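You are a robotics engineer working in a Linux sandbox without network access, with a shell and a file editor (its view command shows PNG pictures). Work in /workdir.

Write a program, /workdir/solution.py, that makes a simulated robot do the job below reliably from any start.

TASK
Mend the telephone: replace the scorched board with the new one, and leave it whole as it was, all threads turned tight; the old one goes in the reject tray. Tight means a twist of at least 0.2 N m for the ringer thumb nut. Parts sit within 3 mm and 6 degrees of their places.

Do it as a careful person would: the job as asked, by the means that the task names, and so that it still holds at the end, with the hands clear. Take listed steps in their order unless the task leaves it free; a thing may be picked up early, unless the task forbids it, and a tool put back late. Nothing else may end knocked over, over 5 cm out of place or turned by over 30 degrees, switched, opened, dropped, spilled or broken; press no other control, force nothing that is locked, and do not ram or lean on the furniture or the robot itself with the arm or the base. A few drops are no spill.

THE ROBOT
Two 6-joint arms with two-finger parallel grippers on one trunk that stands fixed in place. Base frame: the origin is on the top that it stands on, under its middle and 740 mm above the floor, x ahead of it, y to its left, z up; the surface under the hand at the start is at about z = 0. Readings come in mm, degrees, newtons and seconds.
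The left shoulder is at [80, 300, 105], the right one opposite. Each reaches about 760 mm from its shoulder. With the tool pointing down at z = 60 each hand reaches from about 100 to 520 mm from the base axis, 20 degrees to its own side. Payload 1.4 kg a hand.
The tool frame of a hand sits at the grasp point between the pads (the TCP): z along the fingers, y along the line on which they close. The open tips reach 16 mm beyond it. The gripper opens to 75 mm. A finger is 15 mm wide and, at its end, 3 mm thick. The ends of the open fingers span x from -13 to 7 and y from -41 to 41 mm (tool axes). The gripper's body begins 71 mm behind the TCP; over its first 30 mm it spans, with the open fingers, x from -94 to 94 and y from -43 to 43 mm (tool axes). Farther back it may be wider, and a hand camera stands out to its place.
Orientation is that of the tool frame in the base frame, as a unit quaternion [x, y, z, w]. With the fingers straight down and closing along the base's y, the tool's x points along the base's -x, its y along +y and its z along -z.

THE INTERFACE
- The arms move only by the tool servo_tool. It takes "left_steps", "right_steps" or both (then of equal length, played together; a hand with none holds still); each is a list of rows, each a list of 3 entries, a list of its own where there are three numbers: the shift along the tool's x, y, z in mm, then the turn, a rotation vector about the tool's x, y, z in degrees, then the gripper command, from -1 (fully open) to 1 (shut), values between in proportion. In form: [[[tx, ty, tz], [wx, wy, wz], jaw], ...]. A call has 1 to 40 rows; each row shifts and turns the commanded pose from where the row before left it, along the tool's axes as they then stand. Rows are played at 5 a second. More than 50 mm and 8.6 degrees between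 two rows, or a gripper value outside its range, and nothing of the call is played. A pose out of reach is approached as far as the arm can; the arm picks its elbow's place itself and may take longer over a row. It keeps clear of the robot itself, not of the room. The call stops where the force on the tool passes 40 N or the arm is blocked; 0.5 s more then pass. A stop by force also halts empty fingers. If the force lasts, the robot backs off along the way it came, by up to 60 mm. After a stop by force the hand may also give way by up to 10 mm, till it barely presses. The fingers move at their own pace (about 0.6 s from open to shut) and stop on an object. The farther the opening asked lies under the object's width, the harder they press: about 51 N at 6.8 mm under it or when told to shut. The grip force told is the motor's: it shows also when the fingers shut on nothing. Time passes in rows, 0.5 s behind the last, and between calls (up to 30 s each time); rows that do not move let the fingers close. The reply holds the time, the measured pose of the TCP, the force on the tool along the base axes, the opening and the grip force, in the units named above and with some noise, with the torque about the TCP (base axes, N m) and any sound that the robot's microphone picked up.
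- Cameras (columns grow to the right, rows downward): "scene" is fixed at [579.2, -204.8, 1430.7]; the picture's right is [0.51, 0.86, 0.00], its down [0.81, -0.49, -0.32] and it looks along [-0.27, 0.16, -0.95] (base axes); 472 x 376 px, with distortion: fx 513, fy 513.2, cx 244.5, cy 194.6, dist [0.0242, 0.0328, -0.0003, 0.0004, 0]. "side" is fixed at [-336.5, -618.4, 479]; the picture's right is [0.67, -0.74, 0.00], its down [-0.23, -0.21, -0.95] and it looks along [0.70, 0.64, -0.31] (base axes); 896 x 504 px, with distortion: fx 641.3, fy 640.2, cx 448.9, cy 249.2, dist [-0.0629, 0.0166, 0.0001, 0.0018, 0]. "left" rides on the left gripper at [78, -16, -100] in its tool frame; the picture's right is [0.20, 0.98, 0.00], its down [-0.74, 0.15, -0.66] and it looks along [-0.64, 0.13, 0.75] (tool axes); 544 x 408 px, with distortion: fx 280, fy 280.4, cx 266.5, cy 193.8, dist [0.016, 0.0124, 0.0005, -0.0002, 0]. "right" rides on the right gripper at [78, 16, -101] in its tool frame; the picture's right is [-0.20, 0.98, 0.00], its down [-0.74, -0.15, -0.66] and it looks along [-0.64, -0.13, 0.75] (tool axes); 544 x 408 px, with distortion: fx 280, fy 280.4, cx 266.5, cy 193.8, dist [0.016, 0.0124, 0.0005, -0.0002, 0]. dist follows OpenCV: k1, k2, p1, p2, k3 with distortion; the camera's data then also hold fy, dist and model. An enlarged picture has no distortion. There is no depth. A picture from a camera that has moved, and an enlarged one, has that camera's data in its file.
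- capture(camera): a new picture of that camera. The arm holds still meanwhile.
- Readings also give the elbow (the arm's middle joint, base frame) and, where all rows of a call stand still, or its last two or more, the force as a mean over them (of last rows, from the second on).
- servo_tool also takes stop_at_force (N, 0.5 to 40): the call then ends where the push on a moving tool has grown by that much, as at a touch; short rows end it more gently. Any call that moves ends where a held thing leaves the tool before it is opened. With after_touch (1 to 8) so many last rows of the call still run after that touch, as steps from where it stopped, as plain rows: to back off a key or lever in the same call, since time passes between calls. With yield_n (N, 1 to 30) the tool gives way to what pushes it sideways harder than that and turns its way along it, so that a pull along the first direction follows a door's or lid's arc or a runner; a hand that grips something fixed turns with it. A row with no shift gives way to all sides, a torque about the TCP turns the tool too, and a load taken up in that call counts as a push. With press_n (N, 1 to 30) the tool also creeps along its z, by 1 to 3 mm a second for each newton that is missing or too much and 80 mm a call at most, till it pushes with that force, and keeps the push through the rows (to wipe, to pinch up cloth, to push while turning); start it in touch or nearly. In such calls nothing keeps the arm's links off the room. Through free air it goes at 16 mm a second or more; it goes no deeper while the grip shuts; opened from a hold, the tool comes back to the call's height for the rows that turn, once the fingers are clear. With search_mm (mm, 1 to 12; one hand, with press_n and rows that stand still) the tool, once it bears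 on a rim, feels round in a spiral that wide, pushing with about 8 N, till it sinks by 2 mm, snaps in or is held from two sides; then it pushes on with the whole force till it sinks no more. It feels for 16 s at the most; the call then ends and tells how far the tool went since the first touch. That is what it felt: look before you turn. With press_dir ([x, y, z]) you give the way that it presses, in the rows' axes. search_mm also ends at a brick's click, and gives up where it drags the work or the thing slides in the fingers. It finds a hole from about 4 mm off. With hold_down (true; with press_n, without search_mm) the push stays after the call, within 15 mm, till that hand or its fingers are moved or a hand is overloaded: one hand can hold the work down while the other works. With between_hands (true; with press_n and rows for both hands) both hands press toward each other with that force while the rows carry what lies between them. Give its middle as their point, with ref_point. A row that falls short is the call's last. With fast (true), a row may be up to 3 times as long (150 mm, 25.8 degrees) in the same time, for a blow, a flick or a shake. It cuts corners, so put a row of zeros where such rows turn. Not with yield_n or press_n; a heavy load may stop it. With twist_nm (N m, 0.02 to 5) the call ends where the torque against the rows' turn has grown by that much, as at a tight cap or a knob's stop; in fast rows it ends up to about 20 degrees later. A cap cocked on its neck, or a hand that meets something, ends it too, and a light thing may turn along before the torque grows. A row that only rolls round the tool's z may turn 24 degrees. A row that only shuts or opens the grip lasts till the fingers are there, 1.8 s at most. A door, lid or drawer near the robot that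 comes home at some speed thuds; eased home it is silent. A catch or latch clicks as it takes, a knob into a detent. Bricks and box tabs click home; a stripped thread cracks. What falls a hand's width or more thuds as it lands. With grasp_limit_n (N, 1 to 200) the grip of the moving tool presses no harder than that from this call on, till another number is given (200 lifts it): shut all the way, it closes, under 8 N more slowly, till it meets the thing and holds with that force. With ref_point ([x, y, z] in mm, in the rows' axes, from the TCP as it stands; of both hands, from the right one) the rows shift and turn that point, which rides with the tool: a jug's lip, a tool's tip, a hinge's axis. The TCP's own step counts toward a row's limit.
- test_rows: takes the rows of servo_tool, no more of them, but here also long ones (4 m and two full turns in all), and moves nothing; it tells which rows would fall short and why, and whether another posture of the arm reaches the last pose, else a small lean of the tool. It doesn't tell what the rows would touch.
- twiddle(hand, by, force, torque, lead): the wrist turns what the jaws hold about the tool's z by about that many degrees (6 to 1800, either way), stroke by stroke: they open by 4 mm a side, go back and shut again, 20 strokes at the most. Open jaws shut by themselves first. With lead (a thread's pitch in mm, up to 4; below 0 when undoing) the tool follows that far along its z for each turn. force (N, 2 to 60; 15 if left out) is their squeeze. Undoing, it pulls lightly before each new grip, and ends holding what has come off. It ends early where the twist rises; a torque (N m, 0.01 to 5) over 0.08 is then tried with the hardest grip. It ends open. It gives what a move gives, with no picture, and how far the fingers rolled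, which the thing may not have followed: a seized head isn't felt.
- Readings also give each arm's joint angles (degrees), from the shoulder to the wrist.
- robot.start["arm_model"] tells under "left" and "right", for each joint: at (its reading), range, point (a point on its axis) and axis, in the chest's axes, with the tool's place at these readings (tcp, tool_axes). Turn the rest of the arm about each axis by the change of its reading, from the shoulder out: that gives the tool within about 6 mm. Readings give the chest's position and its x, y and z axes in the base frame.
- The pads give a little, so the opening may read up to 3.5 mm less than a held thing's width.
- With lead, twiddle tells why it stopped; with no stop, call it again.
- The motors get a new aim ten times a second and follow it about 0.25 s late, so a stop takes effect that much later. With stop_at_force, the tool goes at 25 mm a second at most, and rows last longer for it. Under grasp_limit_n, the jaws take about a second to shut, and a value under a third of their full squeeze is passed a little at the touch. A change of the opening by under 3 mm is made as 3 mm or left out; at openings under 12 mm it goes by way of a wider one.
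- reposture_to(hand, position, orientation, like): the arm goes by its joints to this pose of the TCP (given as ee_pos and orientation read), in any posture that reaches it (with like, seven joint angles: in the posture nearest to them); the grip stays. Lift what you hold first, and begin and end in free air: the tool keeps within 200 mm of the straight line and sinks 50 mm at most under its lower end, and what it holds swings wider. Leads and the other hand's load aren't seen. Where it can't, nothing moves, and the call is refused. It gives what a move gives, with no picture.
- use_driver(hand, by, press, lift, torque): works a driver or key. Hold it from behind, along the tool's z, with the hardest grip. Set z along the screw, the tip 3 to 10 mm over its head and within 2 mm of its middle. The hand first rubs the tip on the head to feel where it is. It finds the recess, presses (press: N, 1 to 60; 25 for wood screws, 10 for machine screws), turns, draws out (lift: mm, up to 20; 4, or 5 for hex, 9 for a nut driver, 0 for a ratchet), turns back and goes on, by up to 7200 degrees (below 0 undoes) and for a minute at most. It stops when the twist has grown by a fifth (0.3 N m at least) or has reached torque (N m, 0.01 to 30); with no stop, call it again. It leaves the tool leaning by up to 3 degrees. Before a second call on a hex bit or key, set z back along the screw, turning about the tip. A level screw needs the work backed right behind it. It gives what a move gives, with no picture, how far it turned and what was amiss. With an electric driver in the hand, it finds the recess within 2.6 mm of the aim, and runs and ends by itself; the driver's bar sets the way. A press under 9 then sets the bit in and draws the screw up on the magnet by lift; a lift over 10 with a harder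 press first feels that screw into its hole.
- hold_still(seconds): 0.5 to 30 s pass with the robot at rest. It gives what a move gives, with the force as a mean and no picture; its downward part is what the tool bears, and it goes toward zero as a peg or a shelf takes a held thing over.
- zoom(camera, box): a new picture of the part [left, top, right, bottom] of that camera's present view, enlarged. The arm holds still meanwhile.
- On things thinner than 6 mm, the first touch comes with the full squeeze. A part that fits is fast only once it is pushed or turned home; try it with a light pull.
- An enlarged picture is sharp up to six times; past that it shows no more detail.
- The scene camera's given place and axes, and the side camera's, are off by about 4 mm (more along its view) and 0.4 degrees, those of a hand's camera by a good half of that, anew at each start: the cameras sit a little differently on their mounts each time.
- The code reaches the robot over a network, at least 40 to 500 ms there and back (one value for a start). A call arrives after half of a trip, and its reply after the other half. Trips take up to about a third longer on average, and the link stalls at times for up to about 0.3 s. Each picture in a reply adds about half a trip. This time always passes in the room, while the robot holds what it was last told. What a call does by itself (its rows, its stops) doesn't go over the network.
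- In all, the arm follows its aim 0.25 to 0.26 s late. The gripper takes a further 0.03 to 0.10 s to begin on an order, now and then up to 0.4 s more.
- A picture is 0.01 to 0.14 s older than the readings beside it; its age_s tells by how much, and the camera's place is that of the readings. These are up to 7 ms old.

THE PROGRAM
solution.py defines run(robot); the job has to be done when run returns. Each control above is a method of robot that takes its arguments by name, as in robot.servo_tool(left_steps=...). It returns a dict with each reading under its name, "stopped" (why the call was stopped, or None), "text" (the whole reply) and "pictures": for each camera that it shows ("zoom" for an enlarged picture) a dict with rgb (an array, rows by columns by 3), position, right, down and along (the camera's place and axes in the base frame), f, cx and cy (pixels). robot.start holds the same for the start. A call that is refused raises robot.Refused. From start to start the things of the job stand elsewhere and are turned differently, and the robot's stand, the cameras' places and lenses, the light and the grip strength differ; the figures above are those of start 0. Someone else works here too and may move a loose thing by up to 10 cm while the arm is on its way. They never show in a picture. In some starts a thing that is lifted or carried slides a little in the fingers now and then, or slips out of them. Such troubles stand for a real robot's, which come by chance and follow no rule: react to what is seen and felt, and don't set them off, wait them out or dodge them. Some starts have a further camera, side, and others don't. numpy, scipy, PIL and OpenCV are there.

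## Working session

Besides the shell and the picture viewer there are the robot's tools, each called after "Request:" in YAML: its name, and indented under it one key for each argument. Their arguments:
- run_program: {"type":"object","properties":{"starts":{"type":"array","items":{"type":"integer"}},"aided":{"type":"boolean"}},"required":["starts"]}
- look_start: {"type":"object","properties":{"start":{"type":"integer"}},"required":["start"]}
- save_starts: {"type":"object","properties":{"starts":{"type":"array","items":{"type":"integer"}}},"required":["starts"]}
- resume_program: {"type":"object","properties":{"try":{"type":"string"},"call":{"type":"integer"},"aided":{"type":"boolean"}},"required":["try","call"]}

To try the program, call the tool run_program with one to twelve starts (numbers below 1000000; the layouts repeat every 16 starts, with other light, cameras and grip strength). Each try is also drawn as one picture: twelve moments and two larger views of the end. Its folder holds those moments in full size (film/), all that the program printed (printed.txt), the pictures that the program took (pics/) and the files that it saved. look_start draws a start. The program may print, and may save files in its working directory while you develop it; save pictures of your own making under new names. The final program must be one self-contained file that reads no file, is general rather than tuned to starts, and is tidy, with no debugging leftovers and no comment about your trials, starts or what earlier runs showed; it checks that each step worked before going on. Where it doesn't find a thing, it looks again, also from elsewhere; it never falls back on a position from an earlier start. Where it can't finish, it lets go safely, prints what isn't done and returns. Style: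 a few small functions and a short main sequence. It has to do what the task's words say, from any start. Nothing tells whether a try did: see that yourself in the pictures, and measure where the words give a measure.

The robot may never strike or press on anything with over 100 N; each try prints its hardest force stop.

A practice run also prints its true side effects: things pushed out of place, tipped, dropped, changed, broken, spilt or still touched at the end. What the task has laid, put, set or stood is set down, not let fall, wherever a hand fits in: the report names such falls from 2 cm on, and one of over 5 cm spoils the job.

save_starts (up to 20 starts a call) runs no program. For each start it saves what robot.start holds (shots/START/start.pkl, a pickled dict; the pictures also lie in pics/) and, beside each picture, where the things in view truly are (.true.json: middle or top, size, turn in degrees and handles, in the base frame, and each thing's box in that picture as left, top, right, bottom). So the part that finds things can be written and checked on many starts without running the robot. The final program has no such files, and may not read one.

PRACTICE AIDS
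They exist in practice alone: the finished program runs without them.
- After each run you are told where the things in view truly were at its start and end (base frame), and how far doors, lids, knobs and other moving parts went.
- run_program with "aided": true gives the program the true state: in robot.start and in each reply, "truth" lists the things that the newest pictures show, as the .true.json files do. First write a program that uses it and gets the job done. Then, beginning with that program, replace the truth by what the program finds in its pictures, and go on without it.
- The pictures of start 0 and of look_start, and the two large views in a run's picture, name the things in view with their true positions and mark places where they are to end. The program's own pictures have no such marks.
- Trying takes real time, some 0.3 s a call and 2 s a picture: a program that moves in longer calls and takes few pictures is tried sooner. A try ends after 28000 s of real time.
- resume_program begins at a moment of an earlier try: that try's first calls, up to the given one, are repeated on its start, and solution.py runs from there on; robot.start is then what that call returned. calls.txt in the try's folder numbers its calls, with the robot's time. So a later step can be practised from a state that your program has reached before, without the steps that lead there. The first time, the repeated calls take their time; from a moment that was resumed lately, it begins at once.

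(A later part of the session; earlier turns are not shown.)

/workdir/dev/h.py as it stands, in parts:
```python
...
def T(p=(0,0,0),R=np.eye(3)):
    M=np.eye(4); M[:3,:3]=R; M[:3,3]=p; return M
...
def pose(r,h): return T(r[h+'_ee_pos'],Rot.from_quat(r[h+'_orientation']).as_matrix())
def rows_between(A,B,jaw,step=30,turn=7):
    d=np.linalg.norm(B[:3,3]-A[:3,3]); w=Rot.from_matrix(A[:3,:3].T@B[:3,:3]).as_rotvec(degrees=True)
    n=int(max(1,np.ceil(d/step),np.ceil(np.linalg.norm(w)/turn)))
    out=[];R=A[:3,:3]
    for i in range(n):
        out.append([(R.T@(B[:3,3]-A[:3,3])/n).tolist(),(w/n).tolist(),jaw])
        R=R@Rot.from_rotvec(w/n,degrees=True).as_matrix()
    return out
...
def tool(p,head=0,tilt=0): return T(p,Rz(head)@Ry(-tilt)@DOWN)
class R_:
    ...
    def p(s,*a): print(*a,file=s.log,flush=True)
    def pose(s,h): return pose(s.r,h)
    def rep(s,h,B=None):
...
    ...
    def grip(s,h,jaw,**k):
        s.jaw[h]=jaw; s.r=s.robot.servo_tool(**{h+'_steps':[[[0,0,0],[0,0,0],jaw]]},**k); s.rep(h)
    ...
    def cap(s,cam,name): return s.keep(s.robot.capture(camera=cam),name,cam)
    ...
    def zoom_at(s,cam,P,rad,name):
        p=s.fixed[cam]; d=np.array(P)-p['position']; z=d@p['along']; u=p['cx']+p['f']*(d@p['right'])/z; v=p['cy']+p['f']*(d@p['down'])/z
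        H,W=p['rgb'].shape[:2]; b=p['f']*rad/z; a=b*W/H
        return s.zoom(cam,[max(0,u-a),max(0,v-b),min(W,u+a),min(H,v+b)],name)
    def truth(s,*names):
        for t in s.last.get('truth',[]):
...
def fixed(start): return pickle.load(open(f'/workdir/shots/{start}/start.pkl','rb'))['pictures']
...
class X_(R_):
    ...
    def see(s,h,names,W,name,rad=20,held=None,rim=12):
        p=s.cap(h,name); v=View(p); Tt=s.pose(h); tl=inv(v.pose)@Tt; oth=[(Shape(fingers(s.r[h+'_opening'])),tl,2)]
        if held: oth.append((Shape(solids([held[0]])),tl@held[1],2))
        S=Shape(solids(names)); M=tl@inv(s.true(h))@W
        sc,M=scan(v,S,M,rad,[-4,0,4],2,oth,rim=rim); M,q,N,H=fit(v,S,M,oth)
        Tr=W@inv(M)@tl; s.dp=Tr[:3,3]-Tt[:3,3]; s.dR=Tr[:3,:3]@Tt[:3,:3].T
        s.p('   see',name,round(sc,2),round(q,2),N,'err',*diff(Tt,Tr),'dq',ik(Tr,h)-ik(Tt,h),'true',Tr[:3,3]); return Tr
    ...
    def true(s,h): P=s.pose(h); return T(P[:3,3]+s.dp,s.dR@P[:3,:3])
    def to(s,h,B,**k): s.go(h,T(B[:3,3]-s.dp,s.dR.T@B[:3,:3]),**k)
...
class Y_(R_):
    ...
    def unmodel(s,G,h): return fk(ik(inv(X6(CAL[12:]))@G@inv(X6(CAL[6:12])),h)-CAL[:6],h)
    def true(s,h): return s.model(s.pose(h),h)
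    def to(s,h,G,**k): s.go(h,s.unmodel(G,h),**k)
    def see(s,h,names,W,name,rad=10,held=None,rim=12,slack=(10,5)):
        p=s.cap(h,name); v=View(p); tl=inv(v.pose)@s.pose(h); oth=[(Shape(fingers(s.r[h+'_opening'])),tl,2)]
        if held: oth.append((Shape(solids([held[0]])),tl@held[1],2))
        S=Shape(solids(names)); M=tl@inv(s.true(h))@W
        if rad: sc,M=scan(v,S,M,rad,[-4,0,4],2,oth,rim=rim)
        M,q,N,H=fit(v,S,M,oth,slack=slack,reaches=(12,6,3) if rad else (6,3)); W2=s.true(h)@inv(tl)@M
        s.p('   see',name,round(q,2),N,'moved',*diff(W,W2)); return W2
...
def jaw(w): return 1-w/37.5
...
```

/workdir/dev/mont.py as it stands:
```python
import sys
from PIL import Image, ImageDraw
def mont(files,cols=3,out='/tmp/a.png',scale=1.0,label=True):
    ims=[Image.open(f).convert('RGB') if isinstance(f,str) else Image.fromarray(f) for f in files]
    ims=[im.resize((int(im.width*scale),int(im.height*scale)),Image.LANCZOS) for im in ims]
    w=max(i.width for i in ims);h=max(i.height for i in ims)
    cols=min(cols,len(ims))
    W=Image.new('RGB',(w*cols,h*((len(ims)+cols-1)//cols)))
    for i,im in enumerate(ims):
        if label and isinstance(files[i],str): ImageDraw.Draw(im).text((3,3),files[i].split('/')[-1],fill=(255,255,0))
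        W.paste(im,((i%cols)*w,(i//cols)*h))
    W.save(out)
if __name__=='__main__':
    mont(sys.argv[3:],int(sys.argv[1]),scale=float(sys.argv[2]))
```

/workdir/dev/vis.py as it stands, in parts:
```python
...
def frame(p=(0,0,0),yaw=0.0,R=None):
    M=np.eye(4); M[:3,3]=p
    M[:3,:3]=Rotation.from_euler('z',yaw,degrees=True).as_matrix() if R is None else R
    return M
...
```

```bash
cd /workdir/runs/009_start0; head -22 log.txt | cut -c1-220; echo ...; grep -A3 'see\|rise' log.txt | grep 'see\|rise\|base\|12.\.0' | tail -32; tail -7 log.txt | cut -c1-220; tail -1 calls.txt
```

```text
left [341.2 128.5  55.7] [ 2.36  1.7  -2.11] [ 0.35 -0.21  0.75] F [1.0, -0.3, 0.7] [-0.02, -0.02, -0.02] o 38.1 0.0 t 133.3  []
left [340.2 128.5  56.2] [ 1.36  1.7  -1.61] [ 0.25  0.02 -0.01] F [1.0, 1.1, 0.5] [-0.02, 0.0, 0.07] o 38.1 0.1 t 134.1  []
   see n0 0.44 466 moved [-0.91 -1.58 -0.92] [-0.15  0.7  -0.6 ]
   T telephone base [270.0, 72.0, 16.0] -91.0 0 [0.0, 32.0]
   T ringer thumb nut [334.0, 123.0, 40.0] -91.0 0 [23.0, 58.0]
   T ringer thumb nut [332.0, 19.0, 40.0] -91.0 0 [23.0, 58.0]
left [339.2 126.6  57.1] [0.18 1.94 1.06] [ 0.36 -0.6   0.2 ] F [1.9, 0.3, 0.4] [0.01, -0.02, 0.0] o 38.1 0.1 t 135.2  []
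left [338.9 125.1  57.6] [-0.12  0.44  1.56] [ 0.17 -0.16 -0.3 ] F [-1.2, 2.2, 0.6] [0.08, -0.12, 0.04] o 38.1 0.0 t 136.1  []
left [337.9 125.5  57.9] F [-0.3, 1.5, 0.6] [0.18, 0.22, -0.02] o 23.5 51.4 t 137.0  []
left [333.9 129.6  57.5] [3.53 1.49 2.17] [ 0.17 -0.73 -1.4 ] F [1.5, 3.9, 3.5] [-0.28, -0.27, -0.03] o 23.4 50.9 t 142.2  []
left [331.7 125.7  56.7] F [1.8, 1.9, 1.2] [-0.01, -0.02, 0.02] o 36.5 0.1 t 143.2  []
left [343.2 123.7  56. ] [ 4.16 -0.97 -0.54] [-0.04 -0.8   1.33] F [1.7, 1.8, 0.7] [-0.04, -0.02, 0.08] o 36.6 0.7 t 148.4  []
left [341.5 123.6  56.9] [ 2.46 -1.07  0.36] [-0.29 -0.84 -0.16] F [2.7, -2.0, 1.4] [-0.01, -0.04, 0.03] o 36.5 0.4 t 149.2  []
left [340.9 123.9  57. ] [ 1.86 -0.77  0.46] [-0.16 -0.55 -0.15] F [1.3, 0.8, 1.5] [-0.02, -0.03, 0.0] o 36.5 0.8 t 149.9  []
left [338.1 126.5  57.5] F [1.9, 2.1, -0.5] [-0.24, -0.19, 0.02] o 23.4 51.3 t 150.9  []
left [332.8 128.8  57.1] [2.42 0.68 1.27] [ 0.4  -1.   -1.52] F [1.9, 2.8, 4.7] [-0.22, -0.17, -0.06] o 23.4 51.0 t 156.1  []
left [329.8 128.5  56.4] F [1.1, 1.5, 4.3] [-0.04, -0.07, 0.01] o 36.3 0.0 t 157.1  []
left [342.9 122.8  56.5] [ 3.84 -1.87 -0.53] [-0.13 -0.58  1.08] F [1.3, 2.2, 1.9] [0.0, -0.06, 0.07] o 36.5 0.2 t 162.3  []
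left [340.6 123.5  57. ] [ 1.54 -1.17 -0.03] [-0.26 -0.33 -0.4 ] F [2.0, 0.2, 1.8] [-0.04, -0.06, 0.05] o 36.5 0.7 t 163.1  []
left [338.9 123.7  57.5] [-0.16 -0.97  0.47] [-0.28  0.03 -0.28] F [1.5, 1.7, 0.9] [0.0, -0.04, 0.04] o 36.5 0.5 t 163.8  []
   see n2 0.46 508 moved [-1.49  0.73 -0.02] [ 0.18  0.35 -0.17]
   T telephone base [270.0, 72.0, 16.0] -91.0 0 [0.0, 32.0]
...
   see n0 0.44 466 moved [-0.91 -1.58 -0.92] [-0.15  0.7  -0.6 ]
   T telephone base [270.0, 72.0, 16.0] -91.0 0 [0.0, 32.0]
   T ringer thumb nut [334.0, 123.0, 40.0] -91.0 0 [23.0, 58.0]
   see n2 0.46 508 moved [-1.49  0.73 -0.02] [ 0.18  0.35 -0.17]
   T telephone base [270.0, 72.0, 16.0] -91.0 0 [0.0, 32.0]
   T ringer thumb nut [334.0, 122.0, 41.0] -116.0 0 [24.0, 59.0]
left [328.  133.   54.9] F [1.3, 0.5, 2.3] [0.02, -0.08, 0.03] o 36.2 0.1 t 172.9  []
left [337.  107.7  57.2] [ -1.07 -17.34  -0.15] [-3.68  1.23 -0.19] F [1.8, -1.6, 3.9] [-0.08, -0.03, 0.02] o 36.5 1.0 t 178.1  []
left [337.4 113.8  58.1] [ -0.67 -11.24   0.75] [-2.94 -0.31 -0.4 ] F [0.3, -4.3, 3.7] [-0.1, -0.02, 0.01] o 36.5 0.9 t 178.8  []
left [336.5 126.2  60. ] [-1.57  1.16  2.65] [ 0.67 -0.09 -0.71] F [-0.1, -2.1, 0.6] [0.07, 0.01, 0.04] o 36.3 0.0 t 179.6  []
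left [338.8 130.4  59.2] F [-1.4, -3.2, 2.5] [-0.16, -0.24, 0.0] o 23.4 50.7 t 180.6  []
left [333.  133.7  58. ] [3.57 5.18 1.28] [ 0.71 -0.24  1.02] F [0.4, -1.4, 2.5] [-0.42, -0.43, -0.01] o 23.4 51.1 t 185.8  []
left [328.8 138.1  54.6] F [0.2, -1.9, 1.1] [-0.03, -0.01, -0.06] o 36.5 1.1 t 186.7  []
162 186.7 s servo_tool
```

```bash
cd /workdir
cat >> dev/h.py <<'E'
class Z_(Y_):
    def __init__(s,robot):
        super().__init__(robot); s.cmd={h:s.pose(h) for h in s.jaw}
    def send(s,h,Bs,jaws=None,quiet=False,**k):
        A=s.cmd[h]; rows=[]
        for B in Bs: rows+=rows_between(A,B,s.jaw[h],k.get('step',30)); A=B
        k.pop('step',None)
        while rows: s.r=s.robot.servo_tool(**{h+'_steps':rows[:40]},**k); rows=rows[40:]
        s.cmd[h]=A.copy()
        if s.r['stopped']:
            if 'line' in s.r['stopped']: s.cmd[h][2,3]=s.pose(h)[2,3]
            else: s.cmd[h]=s.pose(h)
        if 'press_n' in k: s.cmd[h][:3,3]=s.pose(h)[:3,3]
        if not quiet: s.rep(h,A)
    def go(s,h,B,fix=0,**k):
        s.send(h,[B],quiet=fix>0,**k)
        for i in range(fix):
            s.send(h,[s.cmd[h]@inv(s.pose(h))@B],quiet=True)
        if fix: s.rep(h,B)
    def up(s,h,d,**k): s.send(h,[T(d if np.ndim(d) else [0,0,d])@s.cmd[h]],**k)
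    def path(s,h,Gs,**k): s.send(h,[s.unmodel(G,h) for G in Gs],**k)
E
cat > solution.py <<'E'
import sys; sys.path.insert(0,'/workdir/dev')
from h import *
def run(robot):
    a=Z_(robot); a.fixed=fixed(0); L='left'; W=frame([270,72,0],-91); N=['base','old','ringer','nutR']; a.jaw[L]=jaw(44)
    z=63
    for i in range(24):
        G=lambda hd,dz=0:W@tool([-52,62,z+dz],hd,0)
        if i%4==0:
            a.to(L,G(-40),fix=1); W=a.see(L,N,W,f'n{i}'); a.truth('ringer thumb','base')
        a.to(L,G(-40),fix=1)
        a.grip(L,1); z0=a.true(L)[2,3]
        a.path(L,[G(h,(h+40)/360) for h in np.linspace(-40,140,28)[1:]]); z+=0.47
        if i>=7:
            a.up(L,10,step=4,stop_at_force=3); a.p('rise',i,a.true(L)[2,3]-z0)
            if a.true(L)[2,3]-z0>4: a.cap(L,'free'); a.truth('ringer'); break
            a.to(L,G(140))
        a.grip(L,jaw(44))
        a.path(L,[G(h) for h in np.linspace(140,-40,28)[1:]])
    a.up(L,30); a.zoom_at('side',[334,123,55],50,'ns0')
E
```

```text
(no output)
```

Request:
resume_program:
  try: "007_start0"
  call: 133
  aided: true

```text
start 0: the program ran to its end; ended at 332 s after 91 calls; force stops 0; side effects: tel thumb nut is still touched; picture: runs/010_start0/film.png
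truly, at the start (base frame, mm): telephone base middle [270.0, 72.0, 16.0], turned -91.0 degrees; new board middle [262.0, 423.0, 20.0], turned -88.0 degrees; telephone keypad middle [220.0, 73.0, 41.0], turned -91.0 degrees; telephone handset middle [322.0, 71.0, 95.0], turned -91.0 degrees; telephone housing middle [270.0, 72.0, 62.0], turned -91.0 degrees; reject tray top [345.0, -250.0, 4.0], turned -90.0 degrees; reject tray middle [345.0, -250.0, 16.0], turned -90.0 degrees; leaflet middle [576.0, 180.0, 133.0], turned -87.0 degrees; antistatic pad middle [262.0, 422.0, 4.0], turned -91.0 degrees; closure cover middle [365.0, -505.0, 22.0], turned 0.0 degrees; cover thumb nut middle [359.0, -640.0, 8.0], turned 90.0 degrees; tray thumb nut middle [485.0, -640.0, 8.0], turned 90.0 degrees; cover thumb nut middle [297.0, -640.0, 8.0], turned 90.0 degrees; cover thumb nut middle [235.0, -640.0, 8.0], turned 90.0 degrees
truly, at the end (base frame, mm): telephone base middle [270.0, 72.0, 16.0], turned -91.0 degrees; new board middle [262.0, 423.0, 20.0], turned -88.0 degrees; bell ringer middle [332.0, 70.0, 32.0], turned -91.0 degrees; telephone keypad middle [153.0, -78.0, 21.0], turned -91.0 degrees; telephone handset middle [68.0, 542.0, 24.0], turned 47.0 degrees; ringer thumb nut middle [331.0, 124.0, 84.0], turned -91.0 degrees; ringer thumb nut middle [332.0, 18.0, 40.0], turned -91.0 degrees; telephone housing middle [334.0, 257.0, 50.0], turned -91.0 degrees; scorched board middle [275.0, 72.0, 30.0], turned -91.0 degrees; reject tray top [345.0, -250.0, 4.0], turned -90.0 degrees; cover thumb nut middle [235.0, -640.0, 8.0], turned 90.0 degrees; closure cover middle [365.0, -505.0, 22.0], turned 0.0 degrees; cover thumb nut middle [297.0, -640.0, 8.0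], turned 90.0 degrees; leaflet middle [576.0, 180.0, 133.0], turned -87.0 degrees; cover thumb nut middle [359.0, -640.0, 8.0], turned 90.0 degrees; reject tray middle [345.0, -250.0, 16.0], turned -90.0 degrees
```

```bash
cd /workdir/runs/010_start0; sed -n 6,14p log.txt | cut -c1-220; echo ...; grep 'see\|rise\|base\|12.\.0\]\|heard' log.txt | tail -32; tail -9 log.txt | cut -c1-220; tail -1 calls.txt; python3 ../../dev/mont.py 2 0.8 free.png ns0.png
```

```text
left [339.6 126.   61.1] [-0.43  0.69 -2.81] [ 0.14  0.23 -0.1 ] F [0.1, -0.3, -0.2] [0.01, -0.01, 0.0] o 44.0 0.1 t 136.0  []
left [338.3 126.   61.1] F [0.3, 0.5, 1.1] [0.11, 0.07, -0.05] o 23.4 51.3 t 137.1  []
left [334.7 130.8  60.4] [ 3.29  1.99 -2.8 ] [ 0.22 -0.46 -0.38] F [-0.2, 2.7, 1.4] [-0.37, -0.16, -0.05] o 23.4 50.7 t 143.1  []
left [334.4 130.   60.6] F [0.8, 0.5, -0.9] [0.01, -0.01, -0.01] o 44.3 0.1 t 144.1  []
left [340.9 125.7  59.8] [ 0.86  0.38 -4.58] [0.29 0.51 0.77] F [0.6, 0.5, -0.3] [0.04, 0.01, 0.02] o 44.3 0.1 t 150.1  []
left [340.  125.3  63. ] [-0.04 -0.02 -1.38] [-0.03  0.04 -0.1 ] F [0.8, -0.6, -0.4] [-0.03, 0.01, 0.0] o 44.3 0.1 t 151.7  []
left [339.  126.4  63. ] F [0.6, 0.7, 0.5] [0.05, 0.19, 0.0] o 23.4 50.7 t 152.7  []
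left [334.6 130.3  62.5] [ 3.18  1.48 -1.16] [-0.05 -0.43 -0.73] F [0.4, 1.3, 3.4] [-0.1, -0.3, -0.06] o 23.4 50.7 t 158.8  []
left [334.5 129.4  62.2] F [0.5, -0.5, 1.0] [0.0, 0.0, 0.01] o 44.3 0.1 t 159.8  []
...
   see n0 0.45 527 moved [-0.   -0.86 -1.21] [-0.08  0.55 -0.63]
   T telephone base [270.0, 72.0, 16.0] -91.0 0 [0.0, 32.0]
   see n4 0.46 514 moved [ 0.18 -0.68 -0.27] [ 0.06 -0.01 -0.15]
   T telephone base [270.0, 72.0, 16.0] -91.0 0 [0.0, 32.0]
rise 7 0.6185222540313262
   see n8 0.46 528 moved [0.14 0.2  0.36] [-0.05 -0.03 -0.06]
   T telephone base [270.0, 72.0, 16.0] -91.0 0 [0.0, 32.0]
rise 8 0.873998973944552
rise 9 0.7860050095174955
rise 10 1.2704875371790934
rise 11 8.373520601940754
left [340.7 126.9  68.3] [ 0.07  2.26 -0.9 ] [ 0.22  0.06 -0.41] F [-0.5, -0.5, -0.7] [-0.01, -0.07, -0.01] o 44.2 0.0 t 322.3  []
left [339.6 126.   68.4] F [-0.6, 0.1, 0.8] [-0.04, -0.05, -0.04] o 23.4 50.8 t 323.3  []
left [335.7 130.6  68. ] [ 3.65  2.41 -0.5 ] [ 0.55 -0.73 -1.64] F [0.2, 0.5, 2.1] [0.01, -0.03, -0.01] o 23.4 50.9 t 329.3  []
left [332.6 131.8  75.7] [ 0.55  3.61 -2.8 ] [ 0.86 -0.25 -1.28] F [-0.3, 0.0, 0.4] [-0.03, 0.0, -0.06] o 23.4 50.7 t 330.4  []
rise 11 8.373520601940754
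   T bell ringer [332.0, 70.0, 32.0] -91.0 0 [20.0, 43.0]
   T ringer thumb nut [331.0, 124.0, 54.0] -91.0 1 [36.0, 71.0]
   T ringer thumb nut [332.0, 18.0, 40.0] -91.0 0 [23.0, 58.0]
left [331.9 131.9 105.7] [-0.15  3.71 -2.8 ] [ 0.87 -0.26 -1.06] F [-1.1, 0.9, -0.7] [-0.04, -0.05, 0.03] o 23.4 51.0 t 331.5  []
224 331.5 s zoom
```

View /tmp/a.png

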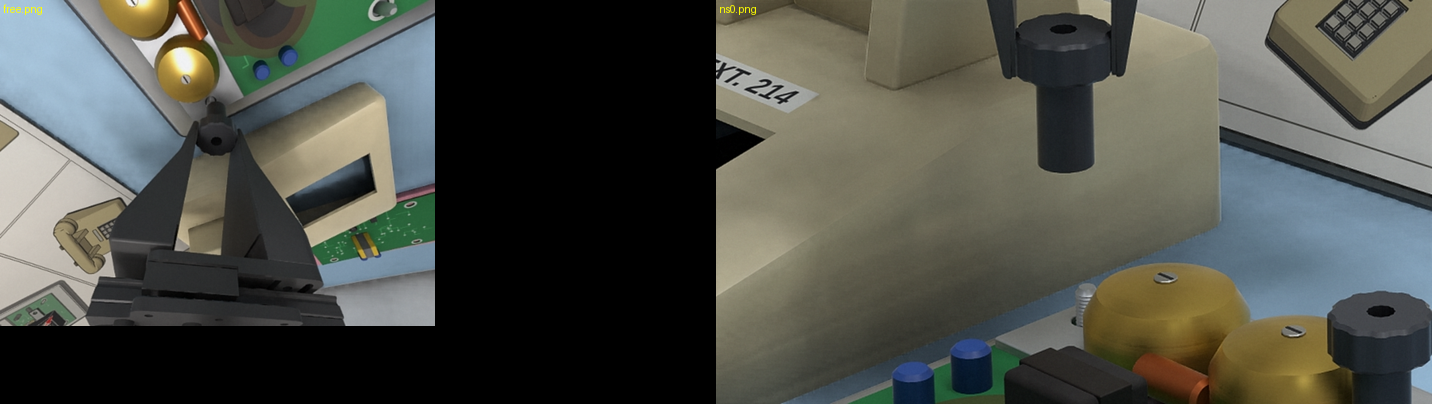

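```bash
cd /workdir; ls dev runs; cat dev/h.py
```

```text
dev:
__pycache__
ba.py
h.py
models.py
mont.py
params.json
t1.py
t2.py
t3.py
t4.py
vis.py

runs:
002_start3
003_start0
004_start0
005_start0
006_start0
007_start0
008_start0
009_start0
010_start0
import numpy as np, pickle, time
from scipy.spatial.transform import Rotation as Rot
np.set_printoptions(precision=2, suppress=True, linewidth=160)
def T(p=(0,0,0),R=np.eye(3)):
    M=np.eye(4); M[:3,:3]=R; M[:3,3]=p; return M
def Rz(d): return Rot.from_euler('z',d,degrees=True).as_matrix()
def Ry(d): return Rot.from_euler('y',d,degrees=True).as_matrix()
def Rx(d): return Rot.from_euler('x',d,degrees=True).as_matrix()
DOWN=np.diag([-1.,1,-1])
def pose(r,h): return T(r[h+'_ee_pos'],Rot.from_quat(r[h+'_orientation']).as_matrix())
def rows_between(A,B,jaw,step=30,turn=7):
    d=np.linalg.norm(B[:3,3]-A[:3,3]); w=Rot.from_matrix(A[:3,:3].T@B[:3,:3]).as_rotvec(degrees=True)
    n=int(max(1,np.ceil(d/step),np.ceil(np.linalg.norm(w)/turn)))
    out=[];R=A[:3,:3]
    for i in range(n):
        out.append([(R.T@(B[:3,3]-A[:3,3])/n).tolist(),(w/n).tolist(),jaw])
        R=R@Rot.from_rotvec(w/n,degrees=True).as_matrix()
    return out
def diff(A,B):
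    return B[:3,3]-A[:3,3], Rot.from_matrix(B[:3,:3]@A[:3,:3].T).as_rotvec(degrees=True)
from PIL import Image
def ik(M,hand):
    x,z=M[:3,0],M[:3,2]; side=1 if hand=='left' else -1
    W=M[:3,3]-166.25*z-44*x-[60,300*side,105]
    az=np.arctan2(W[1],W[0]); er=np.array([np.cos(az),np.sin(az),0]); et=np.array([-er[1],er[0],0])
    S=np.arctan2(z@er,z[2])%(2*np.pi); d=np.sin(S)*er+[0,0,np.cos(S)]
    swing=np.arcsin(z@et)
    r,h=W@er-74*np.sin(S)-20,W[2]-74*np.cos(S)
    D=np.hypot(r,h); a,b=264,252.24
    c=(a*a+b*b-D*D)/(2*a*b)
    if abs(c)>1: return None
    j2=np.arctan2(r,h)-np.arccos((a*a+D*D-b*b)/(2*a*D))
    j4=np.pi-np.arccos(c)+np.arctan2(60,245)
    x0=np.cross(et,d)
    roll=np.arctan2(np.cross(x0,x)@z,x0@x)
    return np.degrees([-side*az,j2,j4,S-j2-j4,np.pi/2+side*swing,-side*roll])
def tool(p,head=0,tilt=0): return T(p,Rz(head)@Ry(-tilt)@DOWN)
class R_:
    def __init__(s,robot):
        s.robot=robot; s.r=robot.start; s.jaw={'left':-1,'right':-1}; s.log=open('log.txt','w'); s.n=0; s.pics=[]
        if 'left_ee_pos' not in s.r: s.r=robot.hold_still(seconds=0.5)
        for h in s.jaw:
            if s.r[h+'_finger_force']>3: s.jaw[h]=1
    def p(s,*a): print(*a,file=s.log,flush=True)
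    def pose(s,h): return pose(s.r,h)
    def rep(s,h,B=None):
        r=s.r; extra=[l for l in r['text'].split('\n') if not l.startswith(('left_','right_','chest','time','stops so','stopped')) and 'joints allow' not in l]
        s.p(h,np.array(r[h+'_ee_pos']),*(diff(B,s.pose(h)) if B is not None else ()),'F',r[h+'_force'],r[h+'_ft_torque'],'o',r[h+'_opening'],r[h+'_finger_force'],'t',r['time'],(r['stopped'] or '')[:90],extra)
    def go(s,h,B,step=30,fix=0,**k):
        for i in range(fix+1):
            rows=rows_between(s.pose(h),B,s.jaw[h],step)
            while rows:
                s.r=s.robot.servo_tool(**{h+'_steps':rows[:40]},**k); rows=rows[40:]
            s.rep(h,B)
    def up(s,h,d,**k):
        B=s.pose(h); B[:3,3]+=d if np.ndim(d) else [0,0,d]; s.go(h,B,**k)
    def grip(s,h,jaw,**k):
        s.jaw[h]=jaw; s.r=s.robot.servo_tool(**{h+'_steps':[[[0,0,0],[0,0,0],jaw]]},**k); s.rep(h)
    def keep(s,r,name,key):
        p=r['pictures'][key]; Image.fromarray(p['rgb']).save(name+'.png'); p=dict(p); p['truth']=r.get('truth'); p['read']={k:v for k,v in s.r.items() if k.startswith(('left_','right_'))}
        pickle.dump(p,open(name+'.pkl','wb')); s.last=r; return p
    def cap(s,cam,name): return s.keep(s.robot.capture(camera=cam),name,cam)
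    def zoom(s,cam,box,name): return s.keep(s.robot.zoom(camera=cam,box=[int(b) for b in box]),name,'zoom')
    def zoom_at(s,cam,P,rad,name):
        p=s.fixed[cam]; d=np.array(P)-p['position']; z=d@p['along']; u=p['cx']+p['f']*(d@p['right'])/z; v=p['cy']+p['f']*(d@p['down'])/z
        H,W=p['rgb'].shape[:2]; b=p['f']*rad/z; a=b*W/H
        return s.zoom(cam,[max(0,u-a),max(0,v-b),min(W,u+a),min(H,v+b)],name)
    def truth(s,*names):
        for t in s.last.get('truth',[]):
            if 'centre' in t and any(n in t['name'] for n in names): s.p('   T',t['name'],t['centre'],t['yaw'],t['tilt'],t['foot_top_z'])
def fixed(start): return pickle.load(open(f'/workdir/shots/{start}/start.pkl','rb'))['pictures']
import models
from models import View,Shape,solids,fingers,scan,fit,frame,inv,draw
class X_(R_):
    err=np.eye(4)
    def see(s,h,names,W,name,rad=20,held=None,rim=12):
        p=s.cap(h,name); v=View(p); Tt=s.pose(h); tl=inv(v.pose)@Tt; oth=[(Shape(fingers(s.r[h+'_opening'])),tl,2)]
        if held: oth.append((Shape(solids([held[0]])),tl@held[1],2))
        S=Shape(solids(names)); M=tl@inv(s.true(h))@W
        sc,M=scan(v,S,M,rad,[-4,0,4],2,oth,rim=rim); M,q,N,H=fit(v,S,M,oth)
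        Tr=W@inv(M)@tl; s.dp=Tr[:3,3]-Tt[:3,3]; s.dR=Tr[:3,:3]@Tt[:3,:3].T
        s.p('   see',name,round(sc,2),round(q,2),N,'err',*diff(Tt,Tr),'dq',ik(Tr,h)-ik(Tt,h),'true',Tr[:3,3]); return Tr
    dp=np.array([-8,-11,-5.]); dR=Rot.from_rotvec([-3,-2,4.4],degrees=True).as_matrix()
    def true(s,h): P=s.pose(h); return T(P[:3,3]+s.dp,s.dR@P[:3,:3])
    def to(s,h,B,**k): s.go(h,T(B[:3,3]-s.dp,s.dR.T@B[:3,:3]),**k)
def fk(q,hand):
    side=1 if hand=='left' else -1
    M=T([60,300*side,105],Rz(-side*q[0]))@T([20,0,0],Ry(q[1]))@T([0,0,264],Ry(q[2]-90))@T([245,0,60],Ry(q[3]+90))@T([0,0,74],Rx(-side*(q[4]-90)))@T(R=Rz(-side*q[5]))
    return M@T([44,0,166.25])
def X6(x): return T(x[:3],Rot.from_rotvec(x[3:],degrees=True).as_matrix())
CAL=np.array([1.89,-0.76,-0.56,-3.08,-1.79,2.59,0.45,-2.11,0.27,0.01,-0.15,-0.95,-0.57,2.04,-11.27,1.29,-0.2,2.76])
class Y_(R_):
    def model(s,A,h): return X6(CAL[12:])@fk(ik(A,h)+CAL[:6],h)@X6(CAL[6:12])
    def unmodel(s,G,h): return fk(ik(inv(X6(CAL[12:]))@G@inv(X6(CAL[6:12])),h)-CAL[:6],h)
    def true(s,h): return s.model(s.pose(h),h)
    def to(s,h,G,**k): s.go(h,s.unmodel(G,h),**k)
    def see(s,h,names,W,name,rad=10,held=None,rim=12,slack=(10,5)):
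        p=s.cap(h,name); v=View(p); tl=inv(v.pose)@s.pose(h); oth=[(Shape(fingers(s.r[h+'_opening'])),tl,2)]
        if held: oth.append((Shape(solids([held[0]])),tl@held[1],2))
        S=Shape(solids(names)); M=tl@inv(s.true(h))@W
        if rad: sc,M=scan(v,S,M,rad,[-4,0,4],2,oth,rim=rim)
        M,q,N,H=fit(v,S,M,oth,slack=slack,reaches=(12,6,3) if rad else (6,3)); W2=s.true(h)@inv(tl)@M
        s.p('   see',name,round(q,2),N,'moved',*diff(W,W2)); return W2
    def path(s,h,Gs,jaws,**k):
        A=s.pose(h); rows=[]
        for G,j in zip(Gs,jaws):
            B=s.unmodel(G,h); D=inv(A)@B; rows.append([D[:3,3].tolist(),Rot.from_matrix(D[:3,:3]).as_rotvec(degrees=True).tolist(),j]); A=B
        s.jaw[h]=jaws[-1]; s.r=s.robot.servo_tool(**{h+'_steps':rows},**k); s.rep(h,B)
def jaw(w): return 1-w/37.5
up=lambda G,d:T([0,0,d])@G
class Z_(Y_):
    def __init__(s,robot):
        super().__init__(robot); s.cmd={h:s.pose(h) for h in s.jaw}
    def send(s,h,Bs,jaws=None,quiet=False,**k):
        A=s.cmd[h]; rows=[]
        for B in Bs: rows+=rows_between(A,B,s.jaw[h],k.get('step',30)); A=B
        k.pop('step',None)
        while rows: s.r=s.robot.servo_tool(**{h+'_steps':rows[:40]},**k); rows=rows[40:]
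        s.cmd[h]=A.copy()
        if s.r['stopped']:
            if 'line' in s.r['stopped']: s.cmd[h][2,3]=s.pose(h)[2,3]
            else: s.cmd[h]=s.pose(h)
        if 'press_n' in k: s.cmd[h][:3,3]=s.pose(h)[:3,3]
        if not quiet: s.rep(h,A)
    def go(s,h,B,fix=0,**k):
        s.send(h,[B],quiet=fix>0,**k)
        for i in range(fix):
            s.send(h,[s.cmd[h]@inv(s.pose(h))@B],quiet=True)
        if fix: s.rep(h,B)
    def up(s,h,d,**k): s.send(h,[T(d if np.ndim(d) else [0,0,d])@s.cmd[h]],**k)
    def path(s,h,Gs,**k): s.send(h,[s.unmodel(G,h) for G in Gs],**k)
```

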